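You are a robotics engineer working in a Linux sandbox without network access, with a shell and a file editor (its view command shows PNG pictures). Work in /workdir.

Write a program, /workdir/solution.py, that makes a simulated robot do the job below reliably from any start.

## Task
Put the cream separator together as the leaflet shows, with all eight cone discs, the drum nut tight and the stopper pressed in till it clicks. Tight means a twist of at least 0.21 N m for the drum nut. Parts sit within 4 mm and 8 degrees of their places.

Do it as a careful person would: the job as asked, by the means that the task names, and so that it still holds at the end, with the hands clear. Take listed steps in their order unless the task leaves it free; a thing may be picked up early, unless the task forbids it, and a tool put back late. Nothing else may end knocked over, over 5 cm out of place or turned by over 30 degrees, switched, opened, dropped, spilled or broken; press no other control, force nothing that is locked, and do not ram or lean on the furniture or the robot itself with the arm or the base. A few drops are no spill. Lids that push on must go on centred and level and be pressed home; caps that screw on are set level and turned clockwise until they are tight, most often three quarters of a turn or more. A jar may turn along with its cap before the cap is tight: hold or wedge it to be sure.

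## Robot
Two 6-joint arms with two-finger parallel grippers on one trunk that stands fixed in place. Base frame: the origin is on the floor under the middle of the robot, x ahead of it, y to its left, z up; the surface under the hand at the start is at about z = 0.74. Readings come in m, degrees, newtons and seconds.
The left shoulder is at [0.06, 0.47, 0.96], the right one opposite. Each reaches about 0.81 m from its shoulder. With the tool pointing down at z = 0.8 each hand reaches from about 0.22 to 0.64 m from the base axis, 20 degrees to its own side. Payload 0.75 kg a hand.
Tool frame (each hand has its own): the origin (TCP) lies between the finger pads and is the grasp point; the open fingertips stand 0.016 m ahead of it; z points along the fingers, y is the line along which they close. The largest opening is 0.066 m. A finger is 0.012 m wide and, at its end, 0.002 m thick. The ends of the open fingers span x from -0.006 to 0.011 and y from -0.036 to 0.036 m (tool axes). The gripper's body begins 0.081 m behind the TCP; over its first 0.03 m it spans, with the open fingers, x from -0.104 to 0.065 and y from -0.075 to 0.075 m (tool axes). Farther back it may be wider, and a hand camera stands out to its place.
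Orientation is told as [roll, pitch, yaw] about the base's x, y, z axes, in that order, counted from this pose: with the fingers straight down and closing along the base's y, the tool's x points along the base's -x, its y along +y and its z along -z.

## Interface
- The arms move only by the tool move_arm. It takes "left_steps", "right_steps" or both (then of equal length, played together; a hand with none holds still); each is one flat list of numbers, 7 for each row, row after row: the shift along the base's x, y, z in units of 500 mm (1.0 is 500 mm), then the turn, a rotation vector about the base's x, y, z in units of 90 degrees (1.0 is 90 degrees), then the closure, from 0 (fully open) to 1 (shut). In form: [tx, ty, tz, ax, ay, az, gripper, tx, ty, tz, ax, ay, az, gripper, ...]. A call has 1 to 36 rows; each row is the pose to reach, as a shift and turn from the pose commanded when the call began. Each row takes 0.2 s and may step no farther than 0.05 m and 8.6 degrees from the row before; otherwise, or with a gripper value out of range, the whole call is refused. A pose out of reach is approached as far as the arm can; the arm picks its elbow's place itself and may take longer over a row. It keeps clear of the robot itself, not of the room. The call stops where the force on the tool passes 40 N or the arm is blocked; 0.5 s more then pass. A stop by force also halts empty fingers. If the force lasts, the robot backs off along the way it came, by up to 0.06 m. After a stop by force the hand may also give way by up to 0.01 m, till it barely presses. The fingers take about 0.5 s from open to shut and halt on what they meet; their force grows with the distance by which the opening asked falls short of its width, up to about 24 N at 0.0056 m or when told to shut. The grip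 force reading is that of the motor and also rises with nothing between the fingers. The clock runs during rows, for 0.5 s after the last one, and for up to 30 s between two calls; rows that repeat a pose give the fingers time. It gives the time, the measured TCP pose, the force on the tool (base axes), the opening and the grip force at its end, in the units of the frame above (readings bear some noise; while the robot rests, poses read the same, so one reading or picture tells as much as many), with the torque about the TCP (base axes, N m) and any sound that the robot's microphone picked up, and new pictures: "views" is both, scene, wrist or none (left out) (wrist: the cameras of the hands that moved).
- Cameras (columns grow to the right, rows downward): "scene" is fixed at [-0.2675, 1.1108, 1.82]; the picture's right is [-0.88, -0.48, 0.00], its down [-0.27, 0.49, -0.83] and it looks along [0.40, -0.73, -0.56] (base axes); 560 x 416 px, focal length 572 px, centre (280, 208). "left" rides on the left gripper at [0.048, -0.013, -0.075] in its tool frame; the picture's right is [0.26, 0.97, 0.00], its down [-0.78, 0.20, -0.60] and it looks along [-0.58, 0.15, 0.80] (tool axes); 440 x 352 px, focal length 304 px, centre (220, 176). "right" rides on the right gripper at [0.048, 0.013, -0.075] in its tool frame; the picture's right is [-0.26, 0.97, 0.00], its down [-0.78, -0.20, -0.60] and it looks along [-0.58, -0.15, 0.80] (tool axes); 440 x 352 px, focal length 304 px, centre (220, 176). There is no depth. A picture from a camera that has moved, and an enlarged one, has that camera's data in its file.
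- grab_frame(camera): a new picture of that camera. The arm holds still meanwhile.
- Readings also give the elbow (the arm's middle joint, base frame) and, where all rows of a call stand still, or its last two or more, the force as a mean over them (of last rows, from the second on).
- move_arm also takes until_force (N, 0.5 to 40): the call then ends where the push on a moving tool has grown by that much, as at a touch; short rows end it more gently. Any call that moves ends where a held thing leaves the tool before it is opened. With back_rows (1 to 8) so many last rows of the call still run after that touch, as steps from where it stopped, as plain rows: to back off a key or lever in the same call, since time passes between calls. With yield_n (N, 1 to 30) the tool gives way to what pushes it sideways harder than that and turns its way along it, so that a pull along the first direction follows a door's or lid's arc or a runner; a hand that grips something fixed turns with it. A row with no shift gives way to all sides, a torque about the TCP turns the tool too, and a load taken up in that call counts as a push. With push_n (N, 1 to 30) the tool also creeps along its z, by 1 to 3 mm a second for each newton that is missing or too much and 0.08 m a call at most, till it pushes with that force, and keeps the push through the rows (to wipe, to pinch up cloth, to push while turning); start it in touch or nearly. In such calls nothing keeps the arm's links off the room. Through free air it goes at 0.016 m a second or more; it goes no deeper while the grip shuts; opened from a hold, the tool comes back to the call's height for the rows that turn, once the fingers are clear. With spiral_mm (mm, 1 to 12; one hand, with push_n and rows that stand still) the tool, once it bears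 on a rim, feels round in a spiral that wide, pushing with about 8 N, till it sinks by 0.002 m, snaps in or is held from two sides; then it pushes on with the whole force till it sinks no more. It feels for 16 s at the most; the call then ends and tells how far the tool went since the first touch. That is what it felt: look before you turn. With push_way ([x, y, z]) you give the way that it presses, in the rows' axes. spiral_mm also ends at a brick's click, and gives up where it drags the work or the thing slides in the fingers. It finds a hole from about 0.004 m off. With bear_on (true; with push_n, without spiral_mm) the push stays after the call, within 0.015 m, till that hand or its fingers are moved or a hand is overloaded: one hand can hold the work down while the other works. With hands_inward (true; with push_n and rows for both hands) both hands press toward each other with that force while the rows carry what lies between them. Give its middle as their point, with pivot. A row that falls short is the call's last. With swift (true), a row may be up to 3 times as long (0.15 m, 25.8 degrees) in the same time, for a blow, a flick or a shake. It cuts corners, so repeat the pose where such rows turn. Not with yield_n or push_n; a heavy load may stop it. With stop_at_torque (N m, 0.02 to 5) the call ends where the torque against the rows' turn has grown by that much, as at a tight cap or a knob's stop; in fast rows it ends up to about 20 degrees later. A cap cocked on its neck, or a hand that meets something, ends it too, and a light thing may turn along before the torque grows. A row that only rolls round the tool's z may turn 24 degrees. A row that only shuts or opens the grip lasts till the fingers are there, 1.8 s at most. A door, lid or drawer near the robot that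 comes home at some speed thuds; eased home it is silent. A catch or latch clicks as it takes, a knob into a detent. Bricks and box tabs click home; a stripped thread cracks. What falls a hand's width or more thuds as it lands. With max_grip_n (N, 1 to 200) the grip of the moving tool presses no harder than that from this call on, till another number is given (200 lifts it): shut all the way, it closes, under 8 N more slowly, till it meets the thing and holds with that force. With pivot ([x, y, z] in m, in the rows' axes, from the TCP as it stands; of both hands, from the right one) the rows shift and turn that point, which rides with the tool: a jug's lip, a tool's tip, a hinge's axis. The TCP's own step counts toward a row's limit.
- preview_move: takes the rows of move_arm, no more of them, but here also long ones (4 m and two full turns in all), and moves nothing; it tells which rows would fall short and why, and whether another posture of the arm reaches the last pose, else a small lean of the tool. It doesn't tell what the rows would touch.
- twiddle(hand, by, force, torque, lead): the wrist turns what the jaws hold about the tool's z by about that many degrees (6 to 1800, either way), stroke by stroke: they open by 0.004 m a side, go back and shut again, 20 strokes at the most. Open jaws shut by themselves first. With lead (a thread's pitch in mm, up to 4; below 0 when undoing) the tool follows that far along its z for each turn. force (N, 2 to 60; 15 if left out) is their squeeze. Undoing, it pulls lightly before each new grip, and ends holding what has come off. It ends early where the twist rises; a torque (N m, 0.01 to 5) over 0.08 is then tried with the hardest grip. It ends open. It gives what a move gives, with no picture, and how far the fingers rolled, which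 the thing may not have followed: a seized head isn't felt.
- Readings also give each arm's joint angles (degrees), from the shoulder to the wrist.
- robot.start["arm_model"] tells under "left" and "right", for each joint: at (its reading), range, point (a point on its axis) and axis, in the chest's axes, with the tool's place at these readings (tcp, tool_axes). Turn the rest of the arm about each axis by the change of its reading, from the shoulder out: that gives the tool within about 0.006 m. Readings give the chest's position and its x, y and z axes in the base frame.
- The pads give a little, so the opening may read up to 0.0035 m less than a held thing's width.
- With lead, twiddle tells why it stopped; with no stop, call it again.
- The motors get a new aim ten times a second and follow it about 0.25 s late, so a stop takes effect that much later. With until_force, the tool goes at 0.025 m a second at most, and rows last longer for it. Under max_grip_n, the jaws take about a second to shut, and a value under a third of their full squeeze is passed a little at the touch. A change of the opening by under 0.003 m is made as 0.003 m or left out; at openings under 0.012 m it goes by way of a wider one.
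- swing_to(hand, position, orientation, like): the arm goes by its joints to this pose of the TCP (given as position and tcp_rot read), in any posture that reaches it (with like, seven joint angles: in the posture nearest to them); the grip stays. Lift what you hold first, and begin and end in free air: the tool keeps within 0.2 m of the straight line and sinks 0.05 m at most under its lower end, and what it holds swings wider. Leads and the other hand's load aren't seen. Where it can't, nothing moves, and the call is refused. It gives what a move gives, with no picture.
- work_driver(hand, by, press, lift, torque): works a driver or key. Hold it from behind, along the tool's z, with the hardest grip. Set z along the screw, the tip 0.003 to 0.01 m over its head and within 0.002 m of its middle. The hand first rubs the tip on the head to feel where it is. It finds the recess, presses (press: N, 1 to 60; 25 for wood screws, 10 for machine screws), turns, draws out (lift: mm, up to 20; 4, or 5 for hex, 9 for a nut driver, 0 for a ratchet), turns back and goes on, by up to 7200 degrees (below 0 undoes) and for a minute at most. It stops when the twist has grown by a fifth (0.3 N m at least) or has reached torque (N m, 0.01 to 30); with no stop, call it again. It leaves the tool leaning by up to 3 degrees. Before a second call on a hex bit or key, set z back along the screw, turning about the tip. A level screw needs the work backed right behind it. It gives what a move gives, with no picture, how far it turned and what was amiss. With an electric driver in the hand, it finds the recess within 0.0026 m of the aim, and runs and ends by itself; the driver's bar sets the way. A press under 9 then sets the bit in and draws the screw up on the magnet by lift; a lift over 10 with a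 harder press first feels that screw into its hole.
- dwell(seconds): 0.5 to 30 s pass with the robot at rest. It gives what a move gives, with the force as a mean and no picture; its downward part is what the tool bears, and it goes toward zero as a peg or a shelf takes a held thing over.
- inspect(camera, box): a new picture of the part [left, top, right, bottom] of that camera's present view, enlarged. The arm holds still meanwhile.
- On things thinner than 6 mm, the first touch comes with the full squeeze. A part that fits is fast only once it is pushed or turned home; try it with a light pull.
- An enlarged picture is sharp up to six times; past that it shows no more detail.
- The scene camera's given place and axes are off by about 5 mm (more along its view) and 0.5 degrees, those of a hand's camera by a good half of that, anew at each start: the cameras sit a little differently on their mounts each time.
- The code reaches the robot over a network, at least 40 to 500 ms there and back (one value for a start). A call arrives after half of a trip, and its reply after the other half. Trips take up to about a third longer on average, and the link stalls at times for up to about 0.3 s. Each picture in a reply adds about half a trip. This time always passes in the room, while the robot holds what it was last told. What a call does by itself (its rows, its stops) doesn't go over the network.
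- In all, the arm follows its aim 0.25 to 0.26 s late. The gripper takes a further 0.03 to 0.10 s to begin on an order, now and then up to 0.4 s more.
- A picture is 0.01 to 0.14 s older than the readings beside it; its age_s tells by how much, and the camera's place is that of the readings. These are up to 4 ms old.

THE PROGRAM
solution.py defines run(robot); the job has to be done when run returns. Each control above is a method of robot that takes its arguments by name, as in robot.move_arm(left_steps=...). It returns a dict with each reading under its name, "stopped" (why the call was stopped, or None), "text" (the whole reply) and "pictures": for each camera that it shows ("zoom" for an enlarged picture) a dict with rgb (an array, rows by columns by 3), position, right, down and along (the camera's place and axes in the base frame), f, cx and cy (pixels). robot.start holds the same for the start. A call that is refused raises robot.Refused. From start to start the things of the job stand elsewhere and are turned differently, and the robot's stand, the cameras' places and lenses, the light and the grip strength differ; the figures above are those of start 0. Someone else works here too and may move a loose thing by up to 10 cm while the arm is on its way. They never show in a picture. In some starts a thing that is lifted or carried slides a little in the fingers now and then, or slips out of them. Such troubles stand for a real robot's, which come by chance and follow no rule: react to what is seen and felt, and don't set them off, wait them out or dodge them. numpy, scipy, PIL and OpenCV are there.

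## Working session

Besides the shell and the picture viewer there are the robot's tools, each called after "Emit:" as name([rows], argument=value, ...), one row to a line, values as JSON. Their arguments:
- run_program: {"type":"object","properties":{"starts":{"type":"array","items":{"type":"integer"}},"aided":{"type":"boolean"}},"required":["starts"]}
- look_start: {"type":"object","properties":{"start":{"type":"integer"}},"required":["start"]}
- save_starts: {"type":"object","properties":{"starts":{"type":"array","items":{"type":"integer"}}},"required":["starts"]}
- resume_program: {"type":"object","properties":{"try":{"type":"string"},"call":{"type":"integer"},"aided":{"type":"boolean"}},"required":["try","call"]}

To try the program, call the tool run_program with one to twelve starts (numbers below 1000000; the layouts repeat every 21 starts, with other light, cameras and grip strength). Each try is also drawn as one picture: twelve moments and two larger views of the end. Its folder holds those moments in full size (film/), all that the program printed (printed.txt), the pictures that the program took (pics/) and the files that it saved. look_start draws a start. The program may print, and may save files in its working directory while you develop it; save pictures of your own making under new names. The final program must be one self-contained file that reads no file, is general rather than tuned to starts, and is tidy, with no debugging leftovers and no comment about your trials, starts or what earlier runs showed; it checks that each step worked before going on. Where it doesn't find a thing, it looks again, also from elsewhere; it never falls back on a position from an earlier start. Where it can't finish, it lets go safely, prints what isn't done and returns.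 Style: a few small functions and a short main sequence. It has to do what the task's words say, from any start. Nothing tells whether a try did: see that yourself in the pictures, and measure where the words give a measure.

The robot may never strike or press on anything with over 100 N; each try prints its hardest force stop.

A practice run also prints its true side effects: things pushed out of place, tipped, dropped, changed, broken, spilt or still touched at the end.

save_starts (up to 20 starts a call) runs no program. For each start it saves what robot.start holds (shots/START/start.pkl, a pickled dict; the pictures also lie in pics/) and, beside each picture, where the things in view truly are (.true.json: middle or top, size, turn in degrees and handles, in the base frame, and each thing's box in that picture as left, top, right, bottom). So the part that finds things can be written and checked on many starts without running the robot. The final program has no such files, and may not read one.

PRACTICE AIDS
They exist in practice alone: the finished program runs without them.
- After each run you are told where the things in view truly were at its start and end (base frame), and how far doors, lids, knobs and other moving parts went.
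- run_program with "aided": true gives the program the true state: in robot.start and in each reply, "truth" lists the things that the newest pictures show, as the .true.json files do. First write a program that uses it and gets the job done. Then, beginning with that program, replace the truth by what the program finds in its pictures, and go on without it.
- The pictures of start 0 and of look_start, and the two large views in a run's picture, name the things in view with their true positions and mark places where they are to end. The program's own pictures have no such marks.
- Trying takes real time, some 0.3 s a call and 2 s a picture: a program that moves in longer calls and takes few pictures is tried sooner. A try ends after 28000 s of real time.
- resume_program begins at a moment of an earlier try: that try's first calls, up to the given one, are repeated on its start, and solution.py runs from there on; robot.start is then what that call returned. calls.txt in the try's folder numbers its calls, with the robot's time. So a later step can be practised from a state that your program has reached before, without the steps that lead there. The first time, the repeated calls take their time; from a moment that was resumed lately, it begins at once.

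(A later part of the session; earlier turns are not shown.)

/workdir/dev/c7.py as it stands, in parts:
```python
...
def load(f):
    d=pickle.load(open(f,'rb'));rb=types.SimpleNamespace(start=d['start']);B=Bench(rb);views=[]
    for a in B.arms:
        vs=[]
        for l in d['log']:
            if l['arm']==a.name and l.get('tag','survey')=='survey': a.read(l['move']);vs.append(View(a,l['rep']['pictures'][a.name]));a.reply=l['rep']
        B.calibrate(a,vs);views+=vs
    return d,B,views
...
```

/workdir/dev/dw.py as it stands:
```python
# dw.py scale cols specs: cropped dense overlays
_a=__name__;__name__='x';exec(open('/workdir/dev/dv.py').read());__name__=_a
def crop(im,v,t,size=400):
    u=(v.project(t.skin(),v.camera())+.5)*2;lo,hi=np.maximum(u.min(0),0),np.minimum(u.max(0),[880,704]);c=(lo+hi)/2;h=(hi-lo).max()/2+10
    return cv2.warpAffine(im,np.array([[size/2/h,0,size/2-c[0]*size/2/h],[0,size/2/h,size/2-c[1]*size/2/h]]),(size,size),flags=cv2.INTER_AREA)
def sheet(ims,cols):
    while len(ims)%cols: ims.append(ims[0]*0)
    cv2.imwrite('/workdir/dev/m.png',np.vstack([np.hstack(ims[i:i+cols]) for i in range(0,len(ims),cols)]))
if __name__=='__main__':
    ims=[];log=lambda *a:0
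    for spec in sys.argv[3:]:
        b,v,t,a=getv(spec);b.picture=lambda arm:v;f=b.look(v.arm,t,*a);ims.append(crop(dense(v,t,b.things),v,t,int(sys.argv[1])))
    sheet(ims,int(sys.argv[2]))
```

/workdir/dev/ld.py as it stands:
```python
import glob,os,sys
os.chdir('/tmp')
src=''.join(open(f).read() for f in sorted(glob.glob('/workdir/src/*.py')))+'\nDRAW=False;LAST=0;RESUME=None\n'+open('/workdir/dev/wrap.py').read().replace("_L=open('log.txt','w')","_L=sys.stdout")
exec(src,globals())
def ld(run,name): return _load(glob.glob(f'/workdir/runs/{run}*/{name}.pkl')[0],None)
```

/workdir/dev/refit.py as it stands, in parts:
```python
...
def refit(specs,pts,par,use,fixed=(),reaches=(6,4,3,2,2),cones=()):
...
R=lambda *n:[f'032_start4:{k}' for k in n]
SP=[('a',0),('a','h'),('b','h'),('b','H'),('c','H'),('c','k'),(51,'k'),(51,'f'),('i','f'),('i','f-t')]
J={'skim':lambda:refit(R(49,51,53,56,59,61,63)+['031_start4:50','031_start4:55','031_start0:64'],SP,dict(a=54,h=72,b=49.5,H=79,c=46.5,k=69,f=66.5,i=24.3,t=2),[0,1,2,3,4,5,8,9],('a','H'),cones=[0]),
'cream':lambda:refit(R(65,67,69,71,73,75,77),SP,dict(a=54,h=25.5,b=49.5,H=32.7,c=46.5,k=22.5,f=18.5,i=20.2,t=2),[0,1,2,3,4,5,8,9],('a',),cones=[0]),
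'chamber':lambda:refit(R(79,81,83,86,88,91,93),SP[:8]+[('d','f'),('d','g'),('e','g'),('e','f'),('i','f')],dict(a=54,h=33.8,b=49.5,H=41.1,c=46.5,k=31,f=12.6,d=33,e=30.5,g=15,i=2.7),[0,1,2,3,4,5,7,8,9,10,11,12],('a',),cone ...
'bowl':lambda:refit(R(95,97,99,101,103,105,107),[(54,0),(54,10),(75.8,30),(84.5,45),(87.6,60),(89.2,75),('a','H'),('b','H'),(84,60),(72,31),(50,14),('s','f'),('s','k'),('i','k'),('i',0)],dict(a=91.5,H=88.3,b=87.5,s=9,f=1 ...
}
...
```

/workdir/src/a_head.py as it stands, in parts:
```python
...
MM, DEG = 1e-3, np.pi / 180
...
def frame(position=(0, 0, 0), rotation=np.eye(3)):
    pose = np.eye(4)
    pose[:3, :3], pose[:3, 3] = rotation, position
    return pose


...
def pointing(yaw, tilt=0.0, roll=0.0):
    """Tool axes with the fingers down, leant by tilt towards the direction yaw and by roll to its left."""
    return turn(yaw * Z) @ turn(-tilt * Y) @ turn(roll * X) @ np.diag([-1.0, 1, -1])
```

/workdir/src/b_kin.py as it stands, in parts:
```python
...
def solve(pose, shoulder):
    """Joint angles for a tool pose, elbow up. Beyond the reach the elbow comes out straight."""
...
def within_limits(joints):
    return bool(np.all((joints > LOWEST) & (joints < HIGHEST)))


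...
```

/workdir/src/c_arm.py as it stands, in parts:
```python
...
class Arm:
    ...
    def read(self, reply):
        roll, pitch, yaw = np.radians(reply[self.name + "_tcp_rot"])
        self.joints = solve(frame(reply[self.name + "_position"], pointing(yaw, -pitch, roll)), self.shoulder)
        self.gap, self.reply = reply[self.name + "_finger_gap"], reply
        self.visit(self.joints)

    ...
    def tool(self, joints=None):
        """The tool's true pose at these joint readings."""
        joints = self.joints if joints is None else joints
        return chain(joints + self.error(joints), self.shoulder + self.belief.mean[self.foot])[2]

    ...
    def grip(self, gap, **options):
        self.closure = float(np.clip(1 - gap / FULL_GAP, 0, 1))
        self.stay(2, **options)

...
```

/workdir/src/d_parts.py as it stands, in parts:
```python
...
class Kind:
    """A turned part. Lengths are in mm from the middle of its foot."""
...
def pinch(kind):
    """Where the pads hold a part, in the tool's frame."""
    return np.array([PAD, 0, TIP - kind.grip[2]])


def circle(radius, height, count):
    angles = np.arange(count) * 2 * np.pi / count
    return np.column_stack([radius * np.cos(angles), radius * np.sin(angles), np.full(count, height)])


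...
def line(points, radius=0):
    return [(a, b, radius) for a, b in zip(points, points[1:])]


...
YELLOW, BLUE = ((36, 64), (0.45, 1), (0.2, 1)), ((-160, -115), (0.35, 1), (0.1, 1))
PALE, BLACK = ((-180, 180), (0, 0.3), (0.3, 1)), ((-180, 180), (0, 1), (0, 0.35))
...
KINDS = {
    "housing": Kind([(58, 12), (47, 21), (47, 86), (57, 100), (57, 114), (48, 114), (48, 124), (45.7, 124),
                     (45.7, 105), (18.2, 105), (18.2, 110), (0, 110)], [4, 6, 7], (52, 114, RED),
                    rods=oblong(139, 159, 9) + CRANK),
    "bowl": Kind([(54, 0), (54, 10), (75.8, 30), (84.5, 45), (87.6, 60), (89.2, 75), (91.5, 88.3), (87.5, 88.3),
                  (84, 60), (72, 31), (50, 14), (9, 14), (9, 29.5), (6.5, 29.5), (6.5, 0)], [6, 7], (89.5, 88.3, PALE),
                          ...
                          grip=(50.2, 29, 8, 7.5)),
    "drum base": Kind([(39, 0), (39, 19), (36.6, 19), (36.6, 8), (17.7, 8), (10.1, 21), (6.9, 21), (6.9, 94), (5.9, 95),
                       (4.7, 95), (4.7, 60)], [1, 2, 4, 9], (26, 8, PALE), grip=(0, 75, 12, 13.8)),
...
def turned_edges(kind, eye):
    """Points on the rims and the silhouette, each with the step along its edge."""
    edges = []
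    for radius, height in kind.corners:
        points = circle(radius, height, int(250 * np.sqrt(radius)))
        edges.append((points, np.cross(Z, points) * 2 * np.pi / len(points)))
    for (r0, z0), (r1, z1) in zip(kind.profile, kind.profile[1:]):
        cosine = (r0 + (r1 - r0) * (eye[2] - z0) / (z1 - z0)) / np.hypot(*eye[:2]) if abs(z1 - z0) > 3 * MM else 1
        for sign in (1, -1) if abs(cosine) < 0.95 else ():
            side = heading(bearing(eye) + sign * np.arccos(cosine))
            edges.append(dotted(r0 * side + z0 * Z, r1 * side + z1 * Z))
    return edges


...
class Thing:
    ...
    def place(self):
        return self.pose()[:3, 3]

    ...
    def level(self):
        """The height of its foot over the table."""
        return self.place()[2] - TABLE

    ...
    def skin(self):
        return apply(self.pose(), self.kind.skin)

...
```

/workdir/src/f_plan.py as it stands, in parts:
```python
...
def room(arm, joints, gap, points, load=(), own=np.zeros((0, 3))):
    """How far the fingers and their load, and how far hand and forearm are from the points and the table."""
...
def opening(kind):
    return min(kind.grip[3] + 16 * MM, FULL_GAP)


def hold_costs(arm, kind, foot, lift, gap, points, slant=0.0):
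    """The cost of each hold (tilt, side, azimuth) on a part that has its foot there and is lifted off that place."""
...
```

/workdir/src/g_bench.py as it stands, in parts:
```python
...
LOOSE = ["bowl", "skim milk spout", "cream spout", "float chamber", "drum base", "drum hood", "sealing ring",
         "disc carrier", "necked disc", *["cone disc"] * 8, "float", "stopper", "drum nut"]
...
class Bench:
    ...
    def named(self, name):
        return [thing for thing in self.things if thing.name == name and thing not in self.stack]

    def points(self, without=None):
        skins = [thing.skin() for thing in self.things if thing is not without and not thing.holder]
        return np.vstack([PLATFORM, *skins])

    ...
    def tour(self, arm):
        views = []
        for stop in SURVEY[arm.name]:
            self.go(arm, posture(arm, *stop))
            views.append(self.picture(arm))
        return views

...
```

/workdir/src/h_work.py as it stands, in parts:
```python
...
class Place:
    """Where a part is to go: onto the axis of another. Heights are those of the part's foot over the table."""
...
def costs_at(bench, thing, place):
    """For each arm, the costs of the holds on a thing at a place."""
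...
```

View /workdir/dev/m.png

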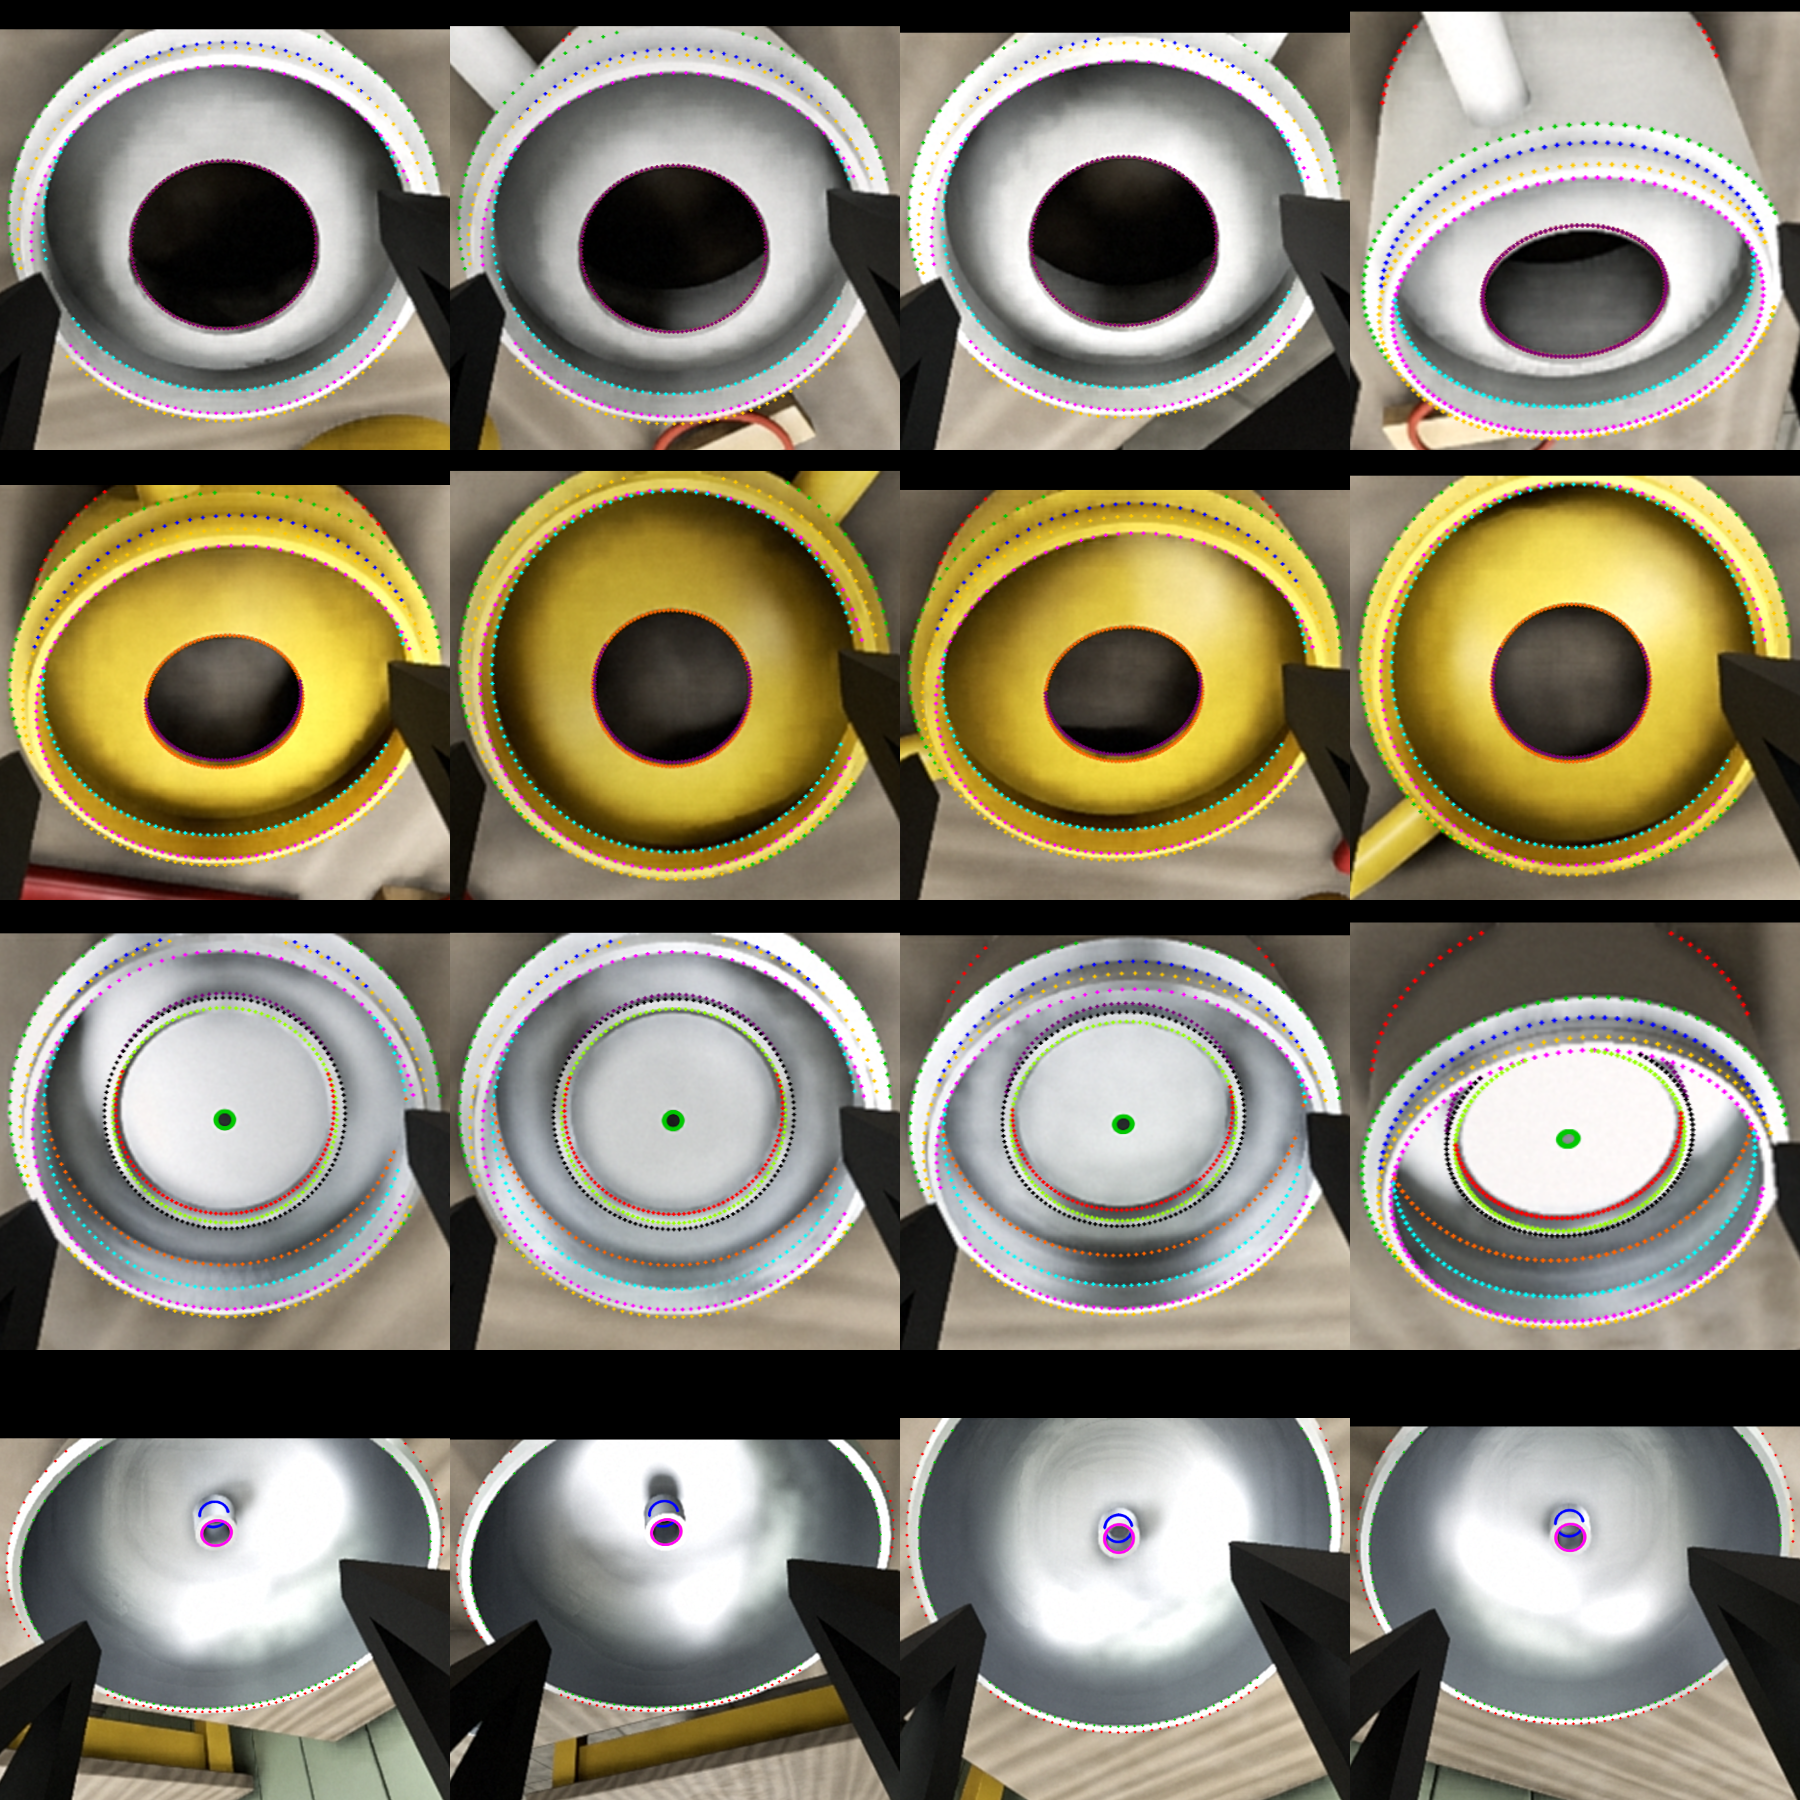

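```bash
cd /workdir && sed -i "s/k=69,f=66.5,i=24.3,t=2/k=69,f=68.2,i=24.5,t=3/; s/dict(a=91.5,H=88.3,b=87.5,s=9,f=14,k=29.5,i=6.5),\[6,7,11,12,13\],())/dict(a=90.5,H=88.5,b=87.4,s=11.3,f=10,k=29.5,i=8),[6,7,11,12,13],(),reaches=(2.5,2,2),cones=[11])/" dev/refit.py && sed -i "s/\[0,1,2,3,4,5,8,9\],('a','H'),cones=\[0\])/[0,1,2,3,4,5,8,9],('a','H'),cones=[0],reaches=(2.5,2,2))/" dev/refit.py && python3 dev/refit.py skim bowl && python3 - <<'E'
exec(open('/workdir/dev/ld.py').read())
ims=[cv2.resize(ld('032_start4',f'v_{n:04d}')[2]['rgb'][...,::-1],None,fx=1.3,fy=1.3,interpolation=cv2.INTER_CUBIC) for n in (97,105,128,132)]
st=pickle.load(open('/workdir/runs/031_start4/tour.pkl','rb'))[1]
ims+= [cv2.resize(st[k][2]['rgb'][...,::-1],None,fx=1.3,fy=1.3,interpolation=cv2.INTER_CUBIC) for k in (6,12)]
cv2.imwrite('/workdir/dev/m.png',np.vstack([np.hstack(ims[:3]),np.hstack(ims[3:])]))
E
```

```text
skim milk spout h=72.0 b=49.7 c=46.6 k=69.1 f=69.3 i=24.7 t=3.1 med 0.19 shift [-0.  -0.  -0.1  0.  -0.  -0. ] 
  sup 0:0.95/64 0-:0.84/112 1:0.85/502 2:0.42/243 3:0.31/846 4:0.81/884 5:0.87/638 8:0.77/1068 9:0.89/667
bowl a=91.1 H=88.3 b=87.5 s=11.5 f=11.7 k=29.3 i=8.0 med 0.18 shift [-0.  -0.2  0.   0.   0.   0. ] 
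  sup 6:0.27/486 7:0.95/502 11:0.59/323 11-:0.69/120 12:0.47/781 13:0.89/783
```

View /workdir/dev/m.png

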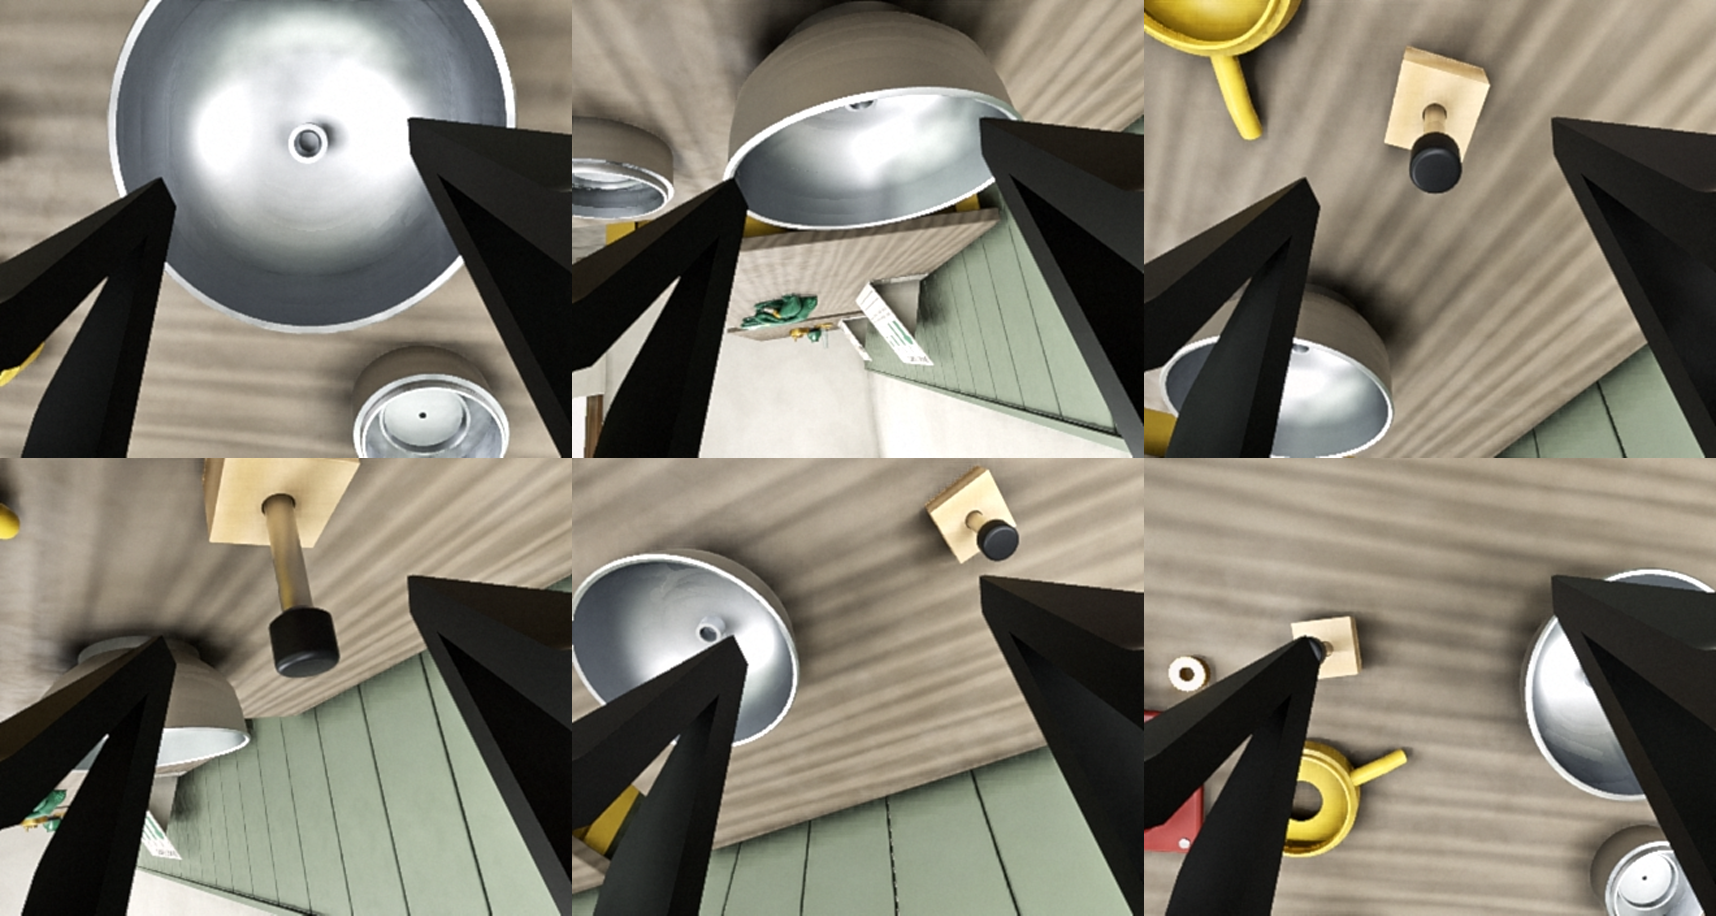

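```bash
cd /workdir && cat > /tmp/rb.py <<'E'
__name__='x';exec(open('/workdir/dev/refit.py').read())
_g=getv
def getv(s):
    b,v,t,a=_g(s);return b,v,[x for x in b.things if x.name=='bowl'][0],((3,3,.3),(.2,.2,2))
KINDS['bowl']=Kind([(54,0),(54,10),(75.8,30),(84.5,45),(87.6,60),(89.2,75),(91.7,87),(87.5,88.3),(84,60),(72,31),(50,14),(11.5,11.7),(11.5,29.3),(8,29.3)],[6,7],KINDS['bowl'].paint)
ims=refit(R(95,97,99,101,103,105,107,124,126,128,130,132,134,136),[(54,0),(54,'z1'),('r2',30),('r3',45),('r4',60),('r5',82),('a','Ho'),('b','H'),(84,60),(72,31),(50,14),('s','f'),('s','k'),('i','k')],dict(z1=10,r2=75.8,r3=84.5,r4=87.6,r5=89.5,a=91.7,Ho=86,H=88.3,b=87.5,s=11.5,f=11.7,k=29.3,i=8),[0,1,5,6,7,11,12,13],(),reaches=(4,3,2,2),cones=[0,1,2,3,4,11])
sheet([ims[k] for k in (0,1,3,4,5,6,9,11)],4)
E
python3 /tmp/rb.py
```

```text
Traceback (most recent call last):
  File "/tmp/rb.py", line 6, in <module>
    ims=refit(R(95,97,99,101,103,105,107,124,126,128,130,132,134,136),[(54,0),(54,'z1'),('r2',30),('r3',45),('r4',60),('r5',82),('a','Ho'),('b','H'),(84,60),(72,31),(50,14),('s','f'),('s','k'),('i','k')],dict(z1=10,r2=75.8,r3=84.5,r4=87.6,r5=89.5,a=91.7,Ho=86,H=88.3,b=87.5,s=11.5,f=11.7,k=29.3,i=8),[0,1,5,6,7,11,12,13],(),reaches=(4,3,2,2),cones=[0,1,2,3,4,11])
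  File "<string>", line 23, in refit
  File "<string>", line 653, in nearest_edges
  File "<string>", line 653, in <genexpr>
  File "<string>", line 571, in sample
ValueError: cannot reshape array of size 0 into shape (0,newaxis,2)
```

View /workdir/dev/m.png

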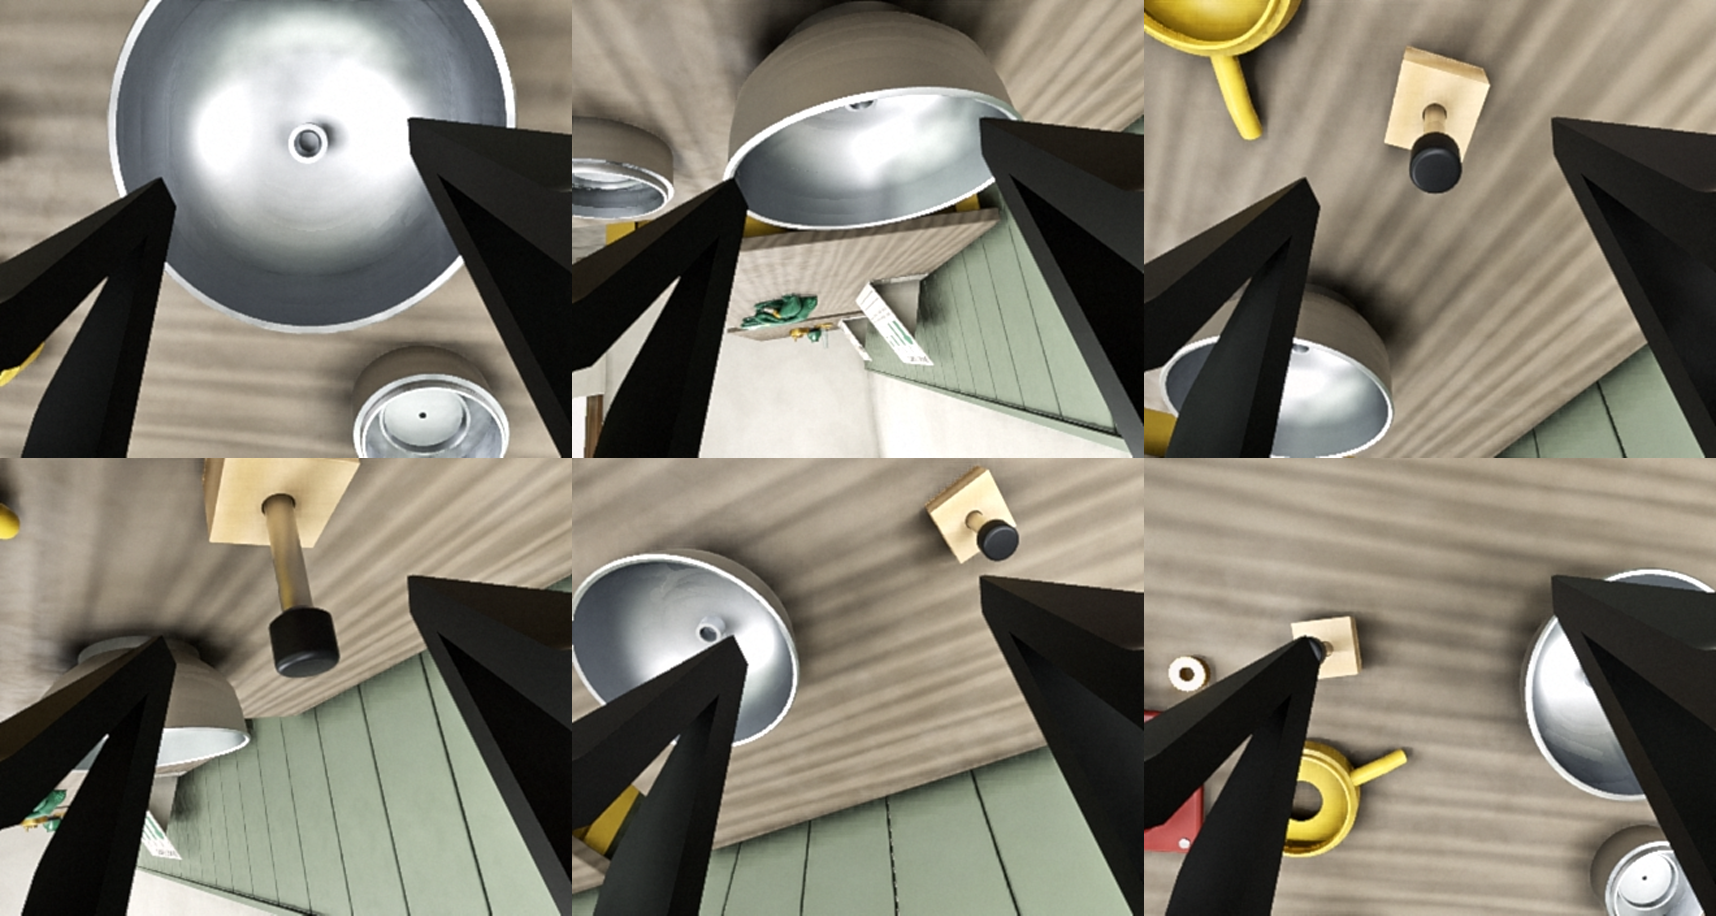

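```bash
cd /workdir && sed -i 's/R(95,97,99,101,103,105,107,124,126,128,130,132,134,136)/R(95,97,99,101,103,105,107,128,132)/; s/for k in (0,1,3,4,5,6,9,11)\],4)/for k in (1,5,7,8)],4)/' /tmp/rb.py && python3 /tmp/rb.py && echo ok
```

```text
bowl z1=10.0 r2=77.3 r3=84.0 r4=87.3 r5=90.1 a=92.0 Ho=85.7 H=88.5 b=87.4 s=11.5 f=12.2 k=29.7 i=8.0 med 0.17 shift [-0.   0.  -0.1 -0.   0.   0. ] 
  sup 0:0.81/80 0-:0.55/10 1:0.76/19 1-:0.48/20 2-:0.52/43 3-:0.66/48 4-:0.82/35 5:0.02/71 6:0.46/465 7:0.91/595 11:0.41/468 11-:0.69/120 12:0.47/780 13:0.90/781
ok
```

```bash
cd /workdir && cat > /tmp/rb.py <<'E'
__name__='x';exec(open('/workdir/dev/refit.py').read())
SP[7]=(51,'w')
for w in (55,58,61): refit(R(49,53,56,59,61,63)+['031_start4:50'],SP,dict(a=54,h=72,b=49.7,H=79,c=46.6,k=69,f=69.3,i=24.7,t=3,w=w),[0,1,4,5,7,8,9],('a','H','b','t','h','c','k'),cones=[0],reaches=(3,2))
for w in (8,12): refit(R(65,67,69,71,73,75,77),SP,dict(a=54,h=25.7,b=49.7,H=32.7,c=46.6,k=22.8,f=19.8,i=20.8,t=3,w=w),[0,1,4,5,7,8,9],('a','H','b','t','h','c','k'),cones=[0],reaches=(3,2))
E
python3 /tmp/rb.py
```

```text
skim milk spout f=69.2 i=24.7 w=54.6 med 0.16 shift [ 0.  -0.  -0.1  0.  -0.  -0. ] 
  sup 0:0.95/49 0-:0.84/102 1:0.81/322 4:0.85/684 5:0.92/478 7:0.05/365 8:0.82/815 9:0.89/473
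skim milk spout f=69.2 i=24.7 w=58.1 med 0.15 shift [ 0.  -0.  -0.1  0.  -0.   0. ] 
  sup 0:0.95/49 0-:0.84/102 1:0.81/322 4:0.85/684 5:0.92/478 7:0.26/334 8:0.82/815 9:0.89/474
skim milk spout f=69.2 i=24.7 w=63.0 med 0.15 shift [ 0.  -0.  -0.1  0.  -0.  -0. ] 
  sup 0:0.95/49 0-:0.84/102 1:0.81/322 4:0.85/684 5:0.92/478 7:0.25/251 8:0.82/815 9:0.89/473
cream spout f=19.7 i=20.8 w=7.4 med 0.16 shift [ 0.   0.  -0.2  0.1 -0.   0. ] 
  sup 0:0.82/130 0-:0.81/100 1:0.86/414 4:0.90/773 5:0.93/552 7:0.22/371 8:0.87/840 9:0.90/483
cream spout f=19.7 i=20.8 w=11.0 med 0.16 shift [ 0.   0.  -0.2  0.1 -0.   0. ] 
  sup 0:0.83/130 0-:0.81/100 1:0.86/414 4:0.90/773 5:0.93/552 7:0.77/353 8:0.88/840 9:0.90/483
```

```bash
cd /workdir && python3 - <<'E'
p='src/d_parts.py';s=open(p).read()
a=s.index('    "bowl": Kind(');b=s.index('    "drum base": Kind(')
s=s[:a]+'''    "bowl": Kind([(54, 0), (54, 10), (77.3, 30), (84, 45), (87.3, 60), (89.6, 78), (92, 86.3), (87.4, 88.5), (85, 60),
                  (81, 44), (73, 30), (60, 20), (40, 14), (11.5, 12), (11.5, 29.7), (8, 29.7)], [6, 7],
                 (89.5, 88.3, PALE), grip=(88, 76, 12, 4)),
    "skim milk spout": Kind([(54, 0), (54, 72), (49.7, 72), (49.7, 79), (46.6, 79), (46.6, 69), (51, 69), (51, 60.5),
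                             (24.7, 69.2), (24.7, 66.2)], [1, 4, 8], (51, 72, PALE), grip=(50.3, 71, 6, 7.5),
                            rods=line([(56, 0, 59.4), (100, 0, 52), (122, 0, 34)], 7)),
    "cream spout": Kind([(54, 0), (54, 25.7), (49.7, 25.7), (49.7, 32.7), (46.6, 32.7), (46.6, 22.8), (51, 22.8), (51, 11),
                         (20.8, 19.7), (20.8, 16.7)], [1, 4, 8], (51, 25.7, YELLOW), grip=(50.3, 24.5, 6, 7.5),
                        rods=line([(56, 0, 17.2), (85, 0, 15.2), (103, 0, 9.2)], 7)),
    "float chamber": Kind([(54, 0), (54, 33.8), (49.7, 33.8), (49.7, 40.6), (46.6, 40.6), (46.6, 30.8), (51, 30.8),
                           (51, 12.1), (33.3, 12.1), (33.3, 17.5), (31.1, 17.5), (31.1, 12.1), (2.5, 12.1)], [1, 4, 9],
                          (20, 12.1, PALE), grip=(50.3, 32, 8, 7.5)),
'''+s[b:]
s=s.replace("points = circle(radius, height, int(250 * np.sqrt(radius)))","points = circle(radius, height, int(250 * np.sqrt(radius) * np.clip(0.22 / np.linalg.norm(eye - height * Z), 1, 1.7)))")
open(p,'w').write(s)
p='dev/refit.py'
E
cat > dev/cup.py <<'E'
exec(open('/workdir/dev/ld.py').read())
for tr in sys.argv[1:]:
    b=ld(tr,'ck_0')[0];out=[]
    for n in LOOSE:
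        if n=='cone disc':continue
        t=b.named(n)[0];pts=b.points(without=t)
        c=min(x.min() for x in costs_at(b,t,Place(t,t.level(),0)).values())
        if c>5:
            o=f'{n} {t.place()[:2].round(2)} rel {((t.place()-b.stack[0].place())[:2]/MM).round()} cost {c:.1f}'
            for tool in('drum hood','stopper','skim milk spout'):
                k=KINDS[tool];sk=k.skin[np.hypot(*k.skin[:,:2].T)<k.radius+MM]+t.place()+2*MM*Z
                from scipy.spatial import cKDTree
                o+=f' | {tool[-5:]} {min(hold_costs(a,k,t.place()+2*MM*Z,0.05,k.grip[3],pts).min() for a in b.arms):.1f} gap {cKDTree(pts).query(sk)[0].min()/MM:.0f}'
            print(tr,o)
E
python3 dev/cup.py 023_start3 023_start4 028_start{23,26,27,28,29,31,32} 029_start{33..40} 2>&1 | cut -c1-170
```

```text
023_start3 drum nut [ 0.6 -0. ] rel [118. 102.] cost inf |  hood inf gap 20 | opper inf gap 49 | spout 7.8 gap 3
028_start23 drum nut [ 0.6 -0.1] rel [158. -99.] cost inf |  hood 0.9 gap 3 | opper 0.6 gap 32 | spout 0.7 gap 1
028_start27 disc carrier [ 0.6 -0.1] rel [114.  65.] cost inf |  hood inf gap 10 | opper 1.7 gap 39 | spout 2.0 gap 2
028_start31 drum nut [ 0.6 -0. ] rel [110.  29.] cost inf |  hood 3.2 gap 3 | opper 1.3 gap 14 | spout 1.1 gap 2
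029_start33 drum nut [ 0.7 -0.1] rel [168.  56.] cost inf |  hood 11.8 gap 26 | opper 1.2 gap 54 | spout 1.6 gap 7
029_start35 drum nut [ 0.7 -0.2] rel [254.  11.] cost inf |  hood 0.7 gap 81 | opper 0.6 gap 110 | spout 0.6 gap 62
029_start36 drum nut [ 0.7 -0.3] rel [159.  -8.] cost inf |  hood 1.2 gap 2 | opper 0.7 gap 19 | spout 0.8 gap 2
029_start37 disc carrier [ 0.7 -0.2] rel [175.  -2.] cost 7.4 |  hood 1.8 gap 7 | opper 1.0 gap 35 | spout 1.6 gap 1
029_start38 necked disc [ 0.7 -0.1] rel [164.  59.] cost inf |  hood 16.2 gap 25 | opper 1.4 gap 54 | spout 2.0 gap 6
```

```bash
cd /workdir && cat > dev/cup2.py <<'E'
exec(open('/workdir/dev/ld.py').read())
for tr,n in (('023_start3','drum nut'),('028_start23','drum nut'),('028_start27','disc carrier'),('028_start31','drum nut'),('029_start33','drum nut'),('029_start35','drum nut'),('029_start36','drum nut'),('029_start38','necked disc')):
    b=ld(tr,'ck_0')[0];t=b.named(n)[0];k=t.kind
    pts=np.vstack([b.stack[0].skin()]);print(tr,n,t.place()[:2].round(3).tolist(),'reach',[round(float(np.hypot(*(t.place()-a.shoulder)[:2])),3) for a in b.arms])
    for rolls in ((0,),(-20,-10,10,20)):
      best=(-1,)
      for arm in b.arms:
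        for tilt,az,roll in itertools.product(np.arange(-70,81,4),np.arange(0,360,5),rolls):
            pose=frame(t.place()+k.grip[1]*Z,pointing(az*DEG,tilt*DEG,roll*DEG))@frame(-pinch(k));j=solve(pose,arm.shoulder)
            if not within_limits(j+[0,-1*DEG,8*DEG,0,0,0]): continue
            tips,body=room(arm,j-b.belief.mean[arm.zero],opening(k),pts);m=min(tips.min(),body.min())
            if m>best[0]: best=(m,arm.name,tilt,az,roll,(j/DEG).round(),(tips/MM).round(),(body/MM).round())
      print('   ',round(best[0]/MM),*best[1:])
E
python3 dev/cup2.py | sed 's/  */ /g; s/\. / /g'
```

```text
023_start3 drum nut [0.64, -0.045] reach [0.719, 0.775]
 -23 right 50 15 0 [ 42 69 46 -50 27 64.] [35 34 28 19 28 8.] [ -4 -3 4 -23 -18.]
 -23 right 38 60 -20 [ 38 69 42 -13 28 -6.] [30 34 21 32 24 14.] [ 10 -9 29 -23 -6.]
028_start23 drum nut [0.636, -0.154] reach [0.657, 0.85]
 45 right -26 250 0 [ 23 68 38 22 58 123.] [78 56 78 56 88 61.] [ 50 74 45 69 138.]
 52 right -2 310 20 [26 67 38 8 56 73.] [70 63 70 63 70 63.] [ 53 52 83 84 110.]
028_start27 disc carrier [0.586, -0.082] reach [0.653, 0.763]
 -3 right 22 70 0 [ 33 66 34 15 63 -42.] [26 45 9 26 -0 26.] [-3 -3 39 9 66.]
 -2 right -6 250 20 [ 41 68 31 -16 67 156.] [41 28 26 12 26 1.] [ 7 52 -2 5 63.]
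028_start31 drum nut [0.581, -0.016] reach [0.691, 0.713]
 -3 left 50 295 0 [-37 67 49 -53 27 68.] [20 6 20 2 41 1.] [ 1 -3 25 22 75.]
 0 left 46 280 10 [-37 69 45 -43 31 69.] [18 6 18 1 45 3.] [ 3 -0 16 18 74.]
029_start33 drum nut [0.692, -0.151] reach [0.708, 0.886]
 0 right 38 25 0 [27 67 43 -3 31 4.] [45 33 40 16 29 17.] [10 1 52 -0 2.]
 0 right 38 25 10 [ 24 68 42 20 34 -18.] [42 38 34 14 25 14.] [10 -0 52 -0 7.]
029_start35 drum nut [0.731, -0.237] reach [0.711, 0.975]
 18 right 38 10 0 [ 21 69 40 -12 34 19.] [100 100 100 100 100 100.] [53 18 96 55 29.]
 21 right -30 230 20 [ 20 69 40 -6 36 159.] [100 100 100 100 100 100.] [32 59 21 29 34.]
029_start36 drum nut [0.682, -0.311] reach [0.642, 0.998]
 1 right 18 30 0 [ 13 64 43 6 56 -20.] [ 7 36 1 36 8 44.] [ 9 3 54 9 53.]
 6 right 18 10 20 [ 8 65 43 25 57 -16.] [10 33 6 33 20 44.] [22 8 67 19 62.]
029_start38 necked disc [0.69, -0.145] reach [0.709, 0.88]
 0 right 42 5 0 [ 32 68 40 -30 37 46.] [65 18 60 17 60 8.] [ 2 5 47 -0 13.]
 3 right 30 345 20 [28 69 36 -7 41 42.] [67 16 58 16 58 9.] [ 3 6 48 6 27.]
```

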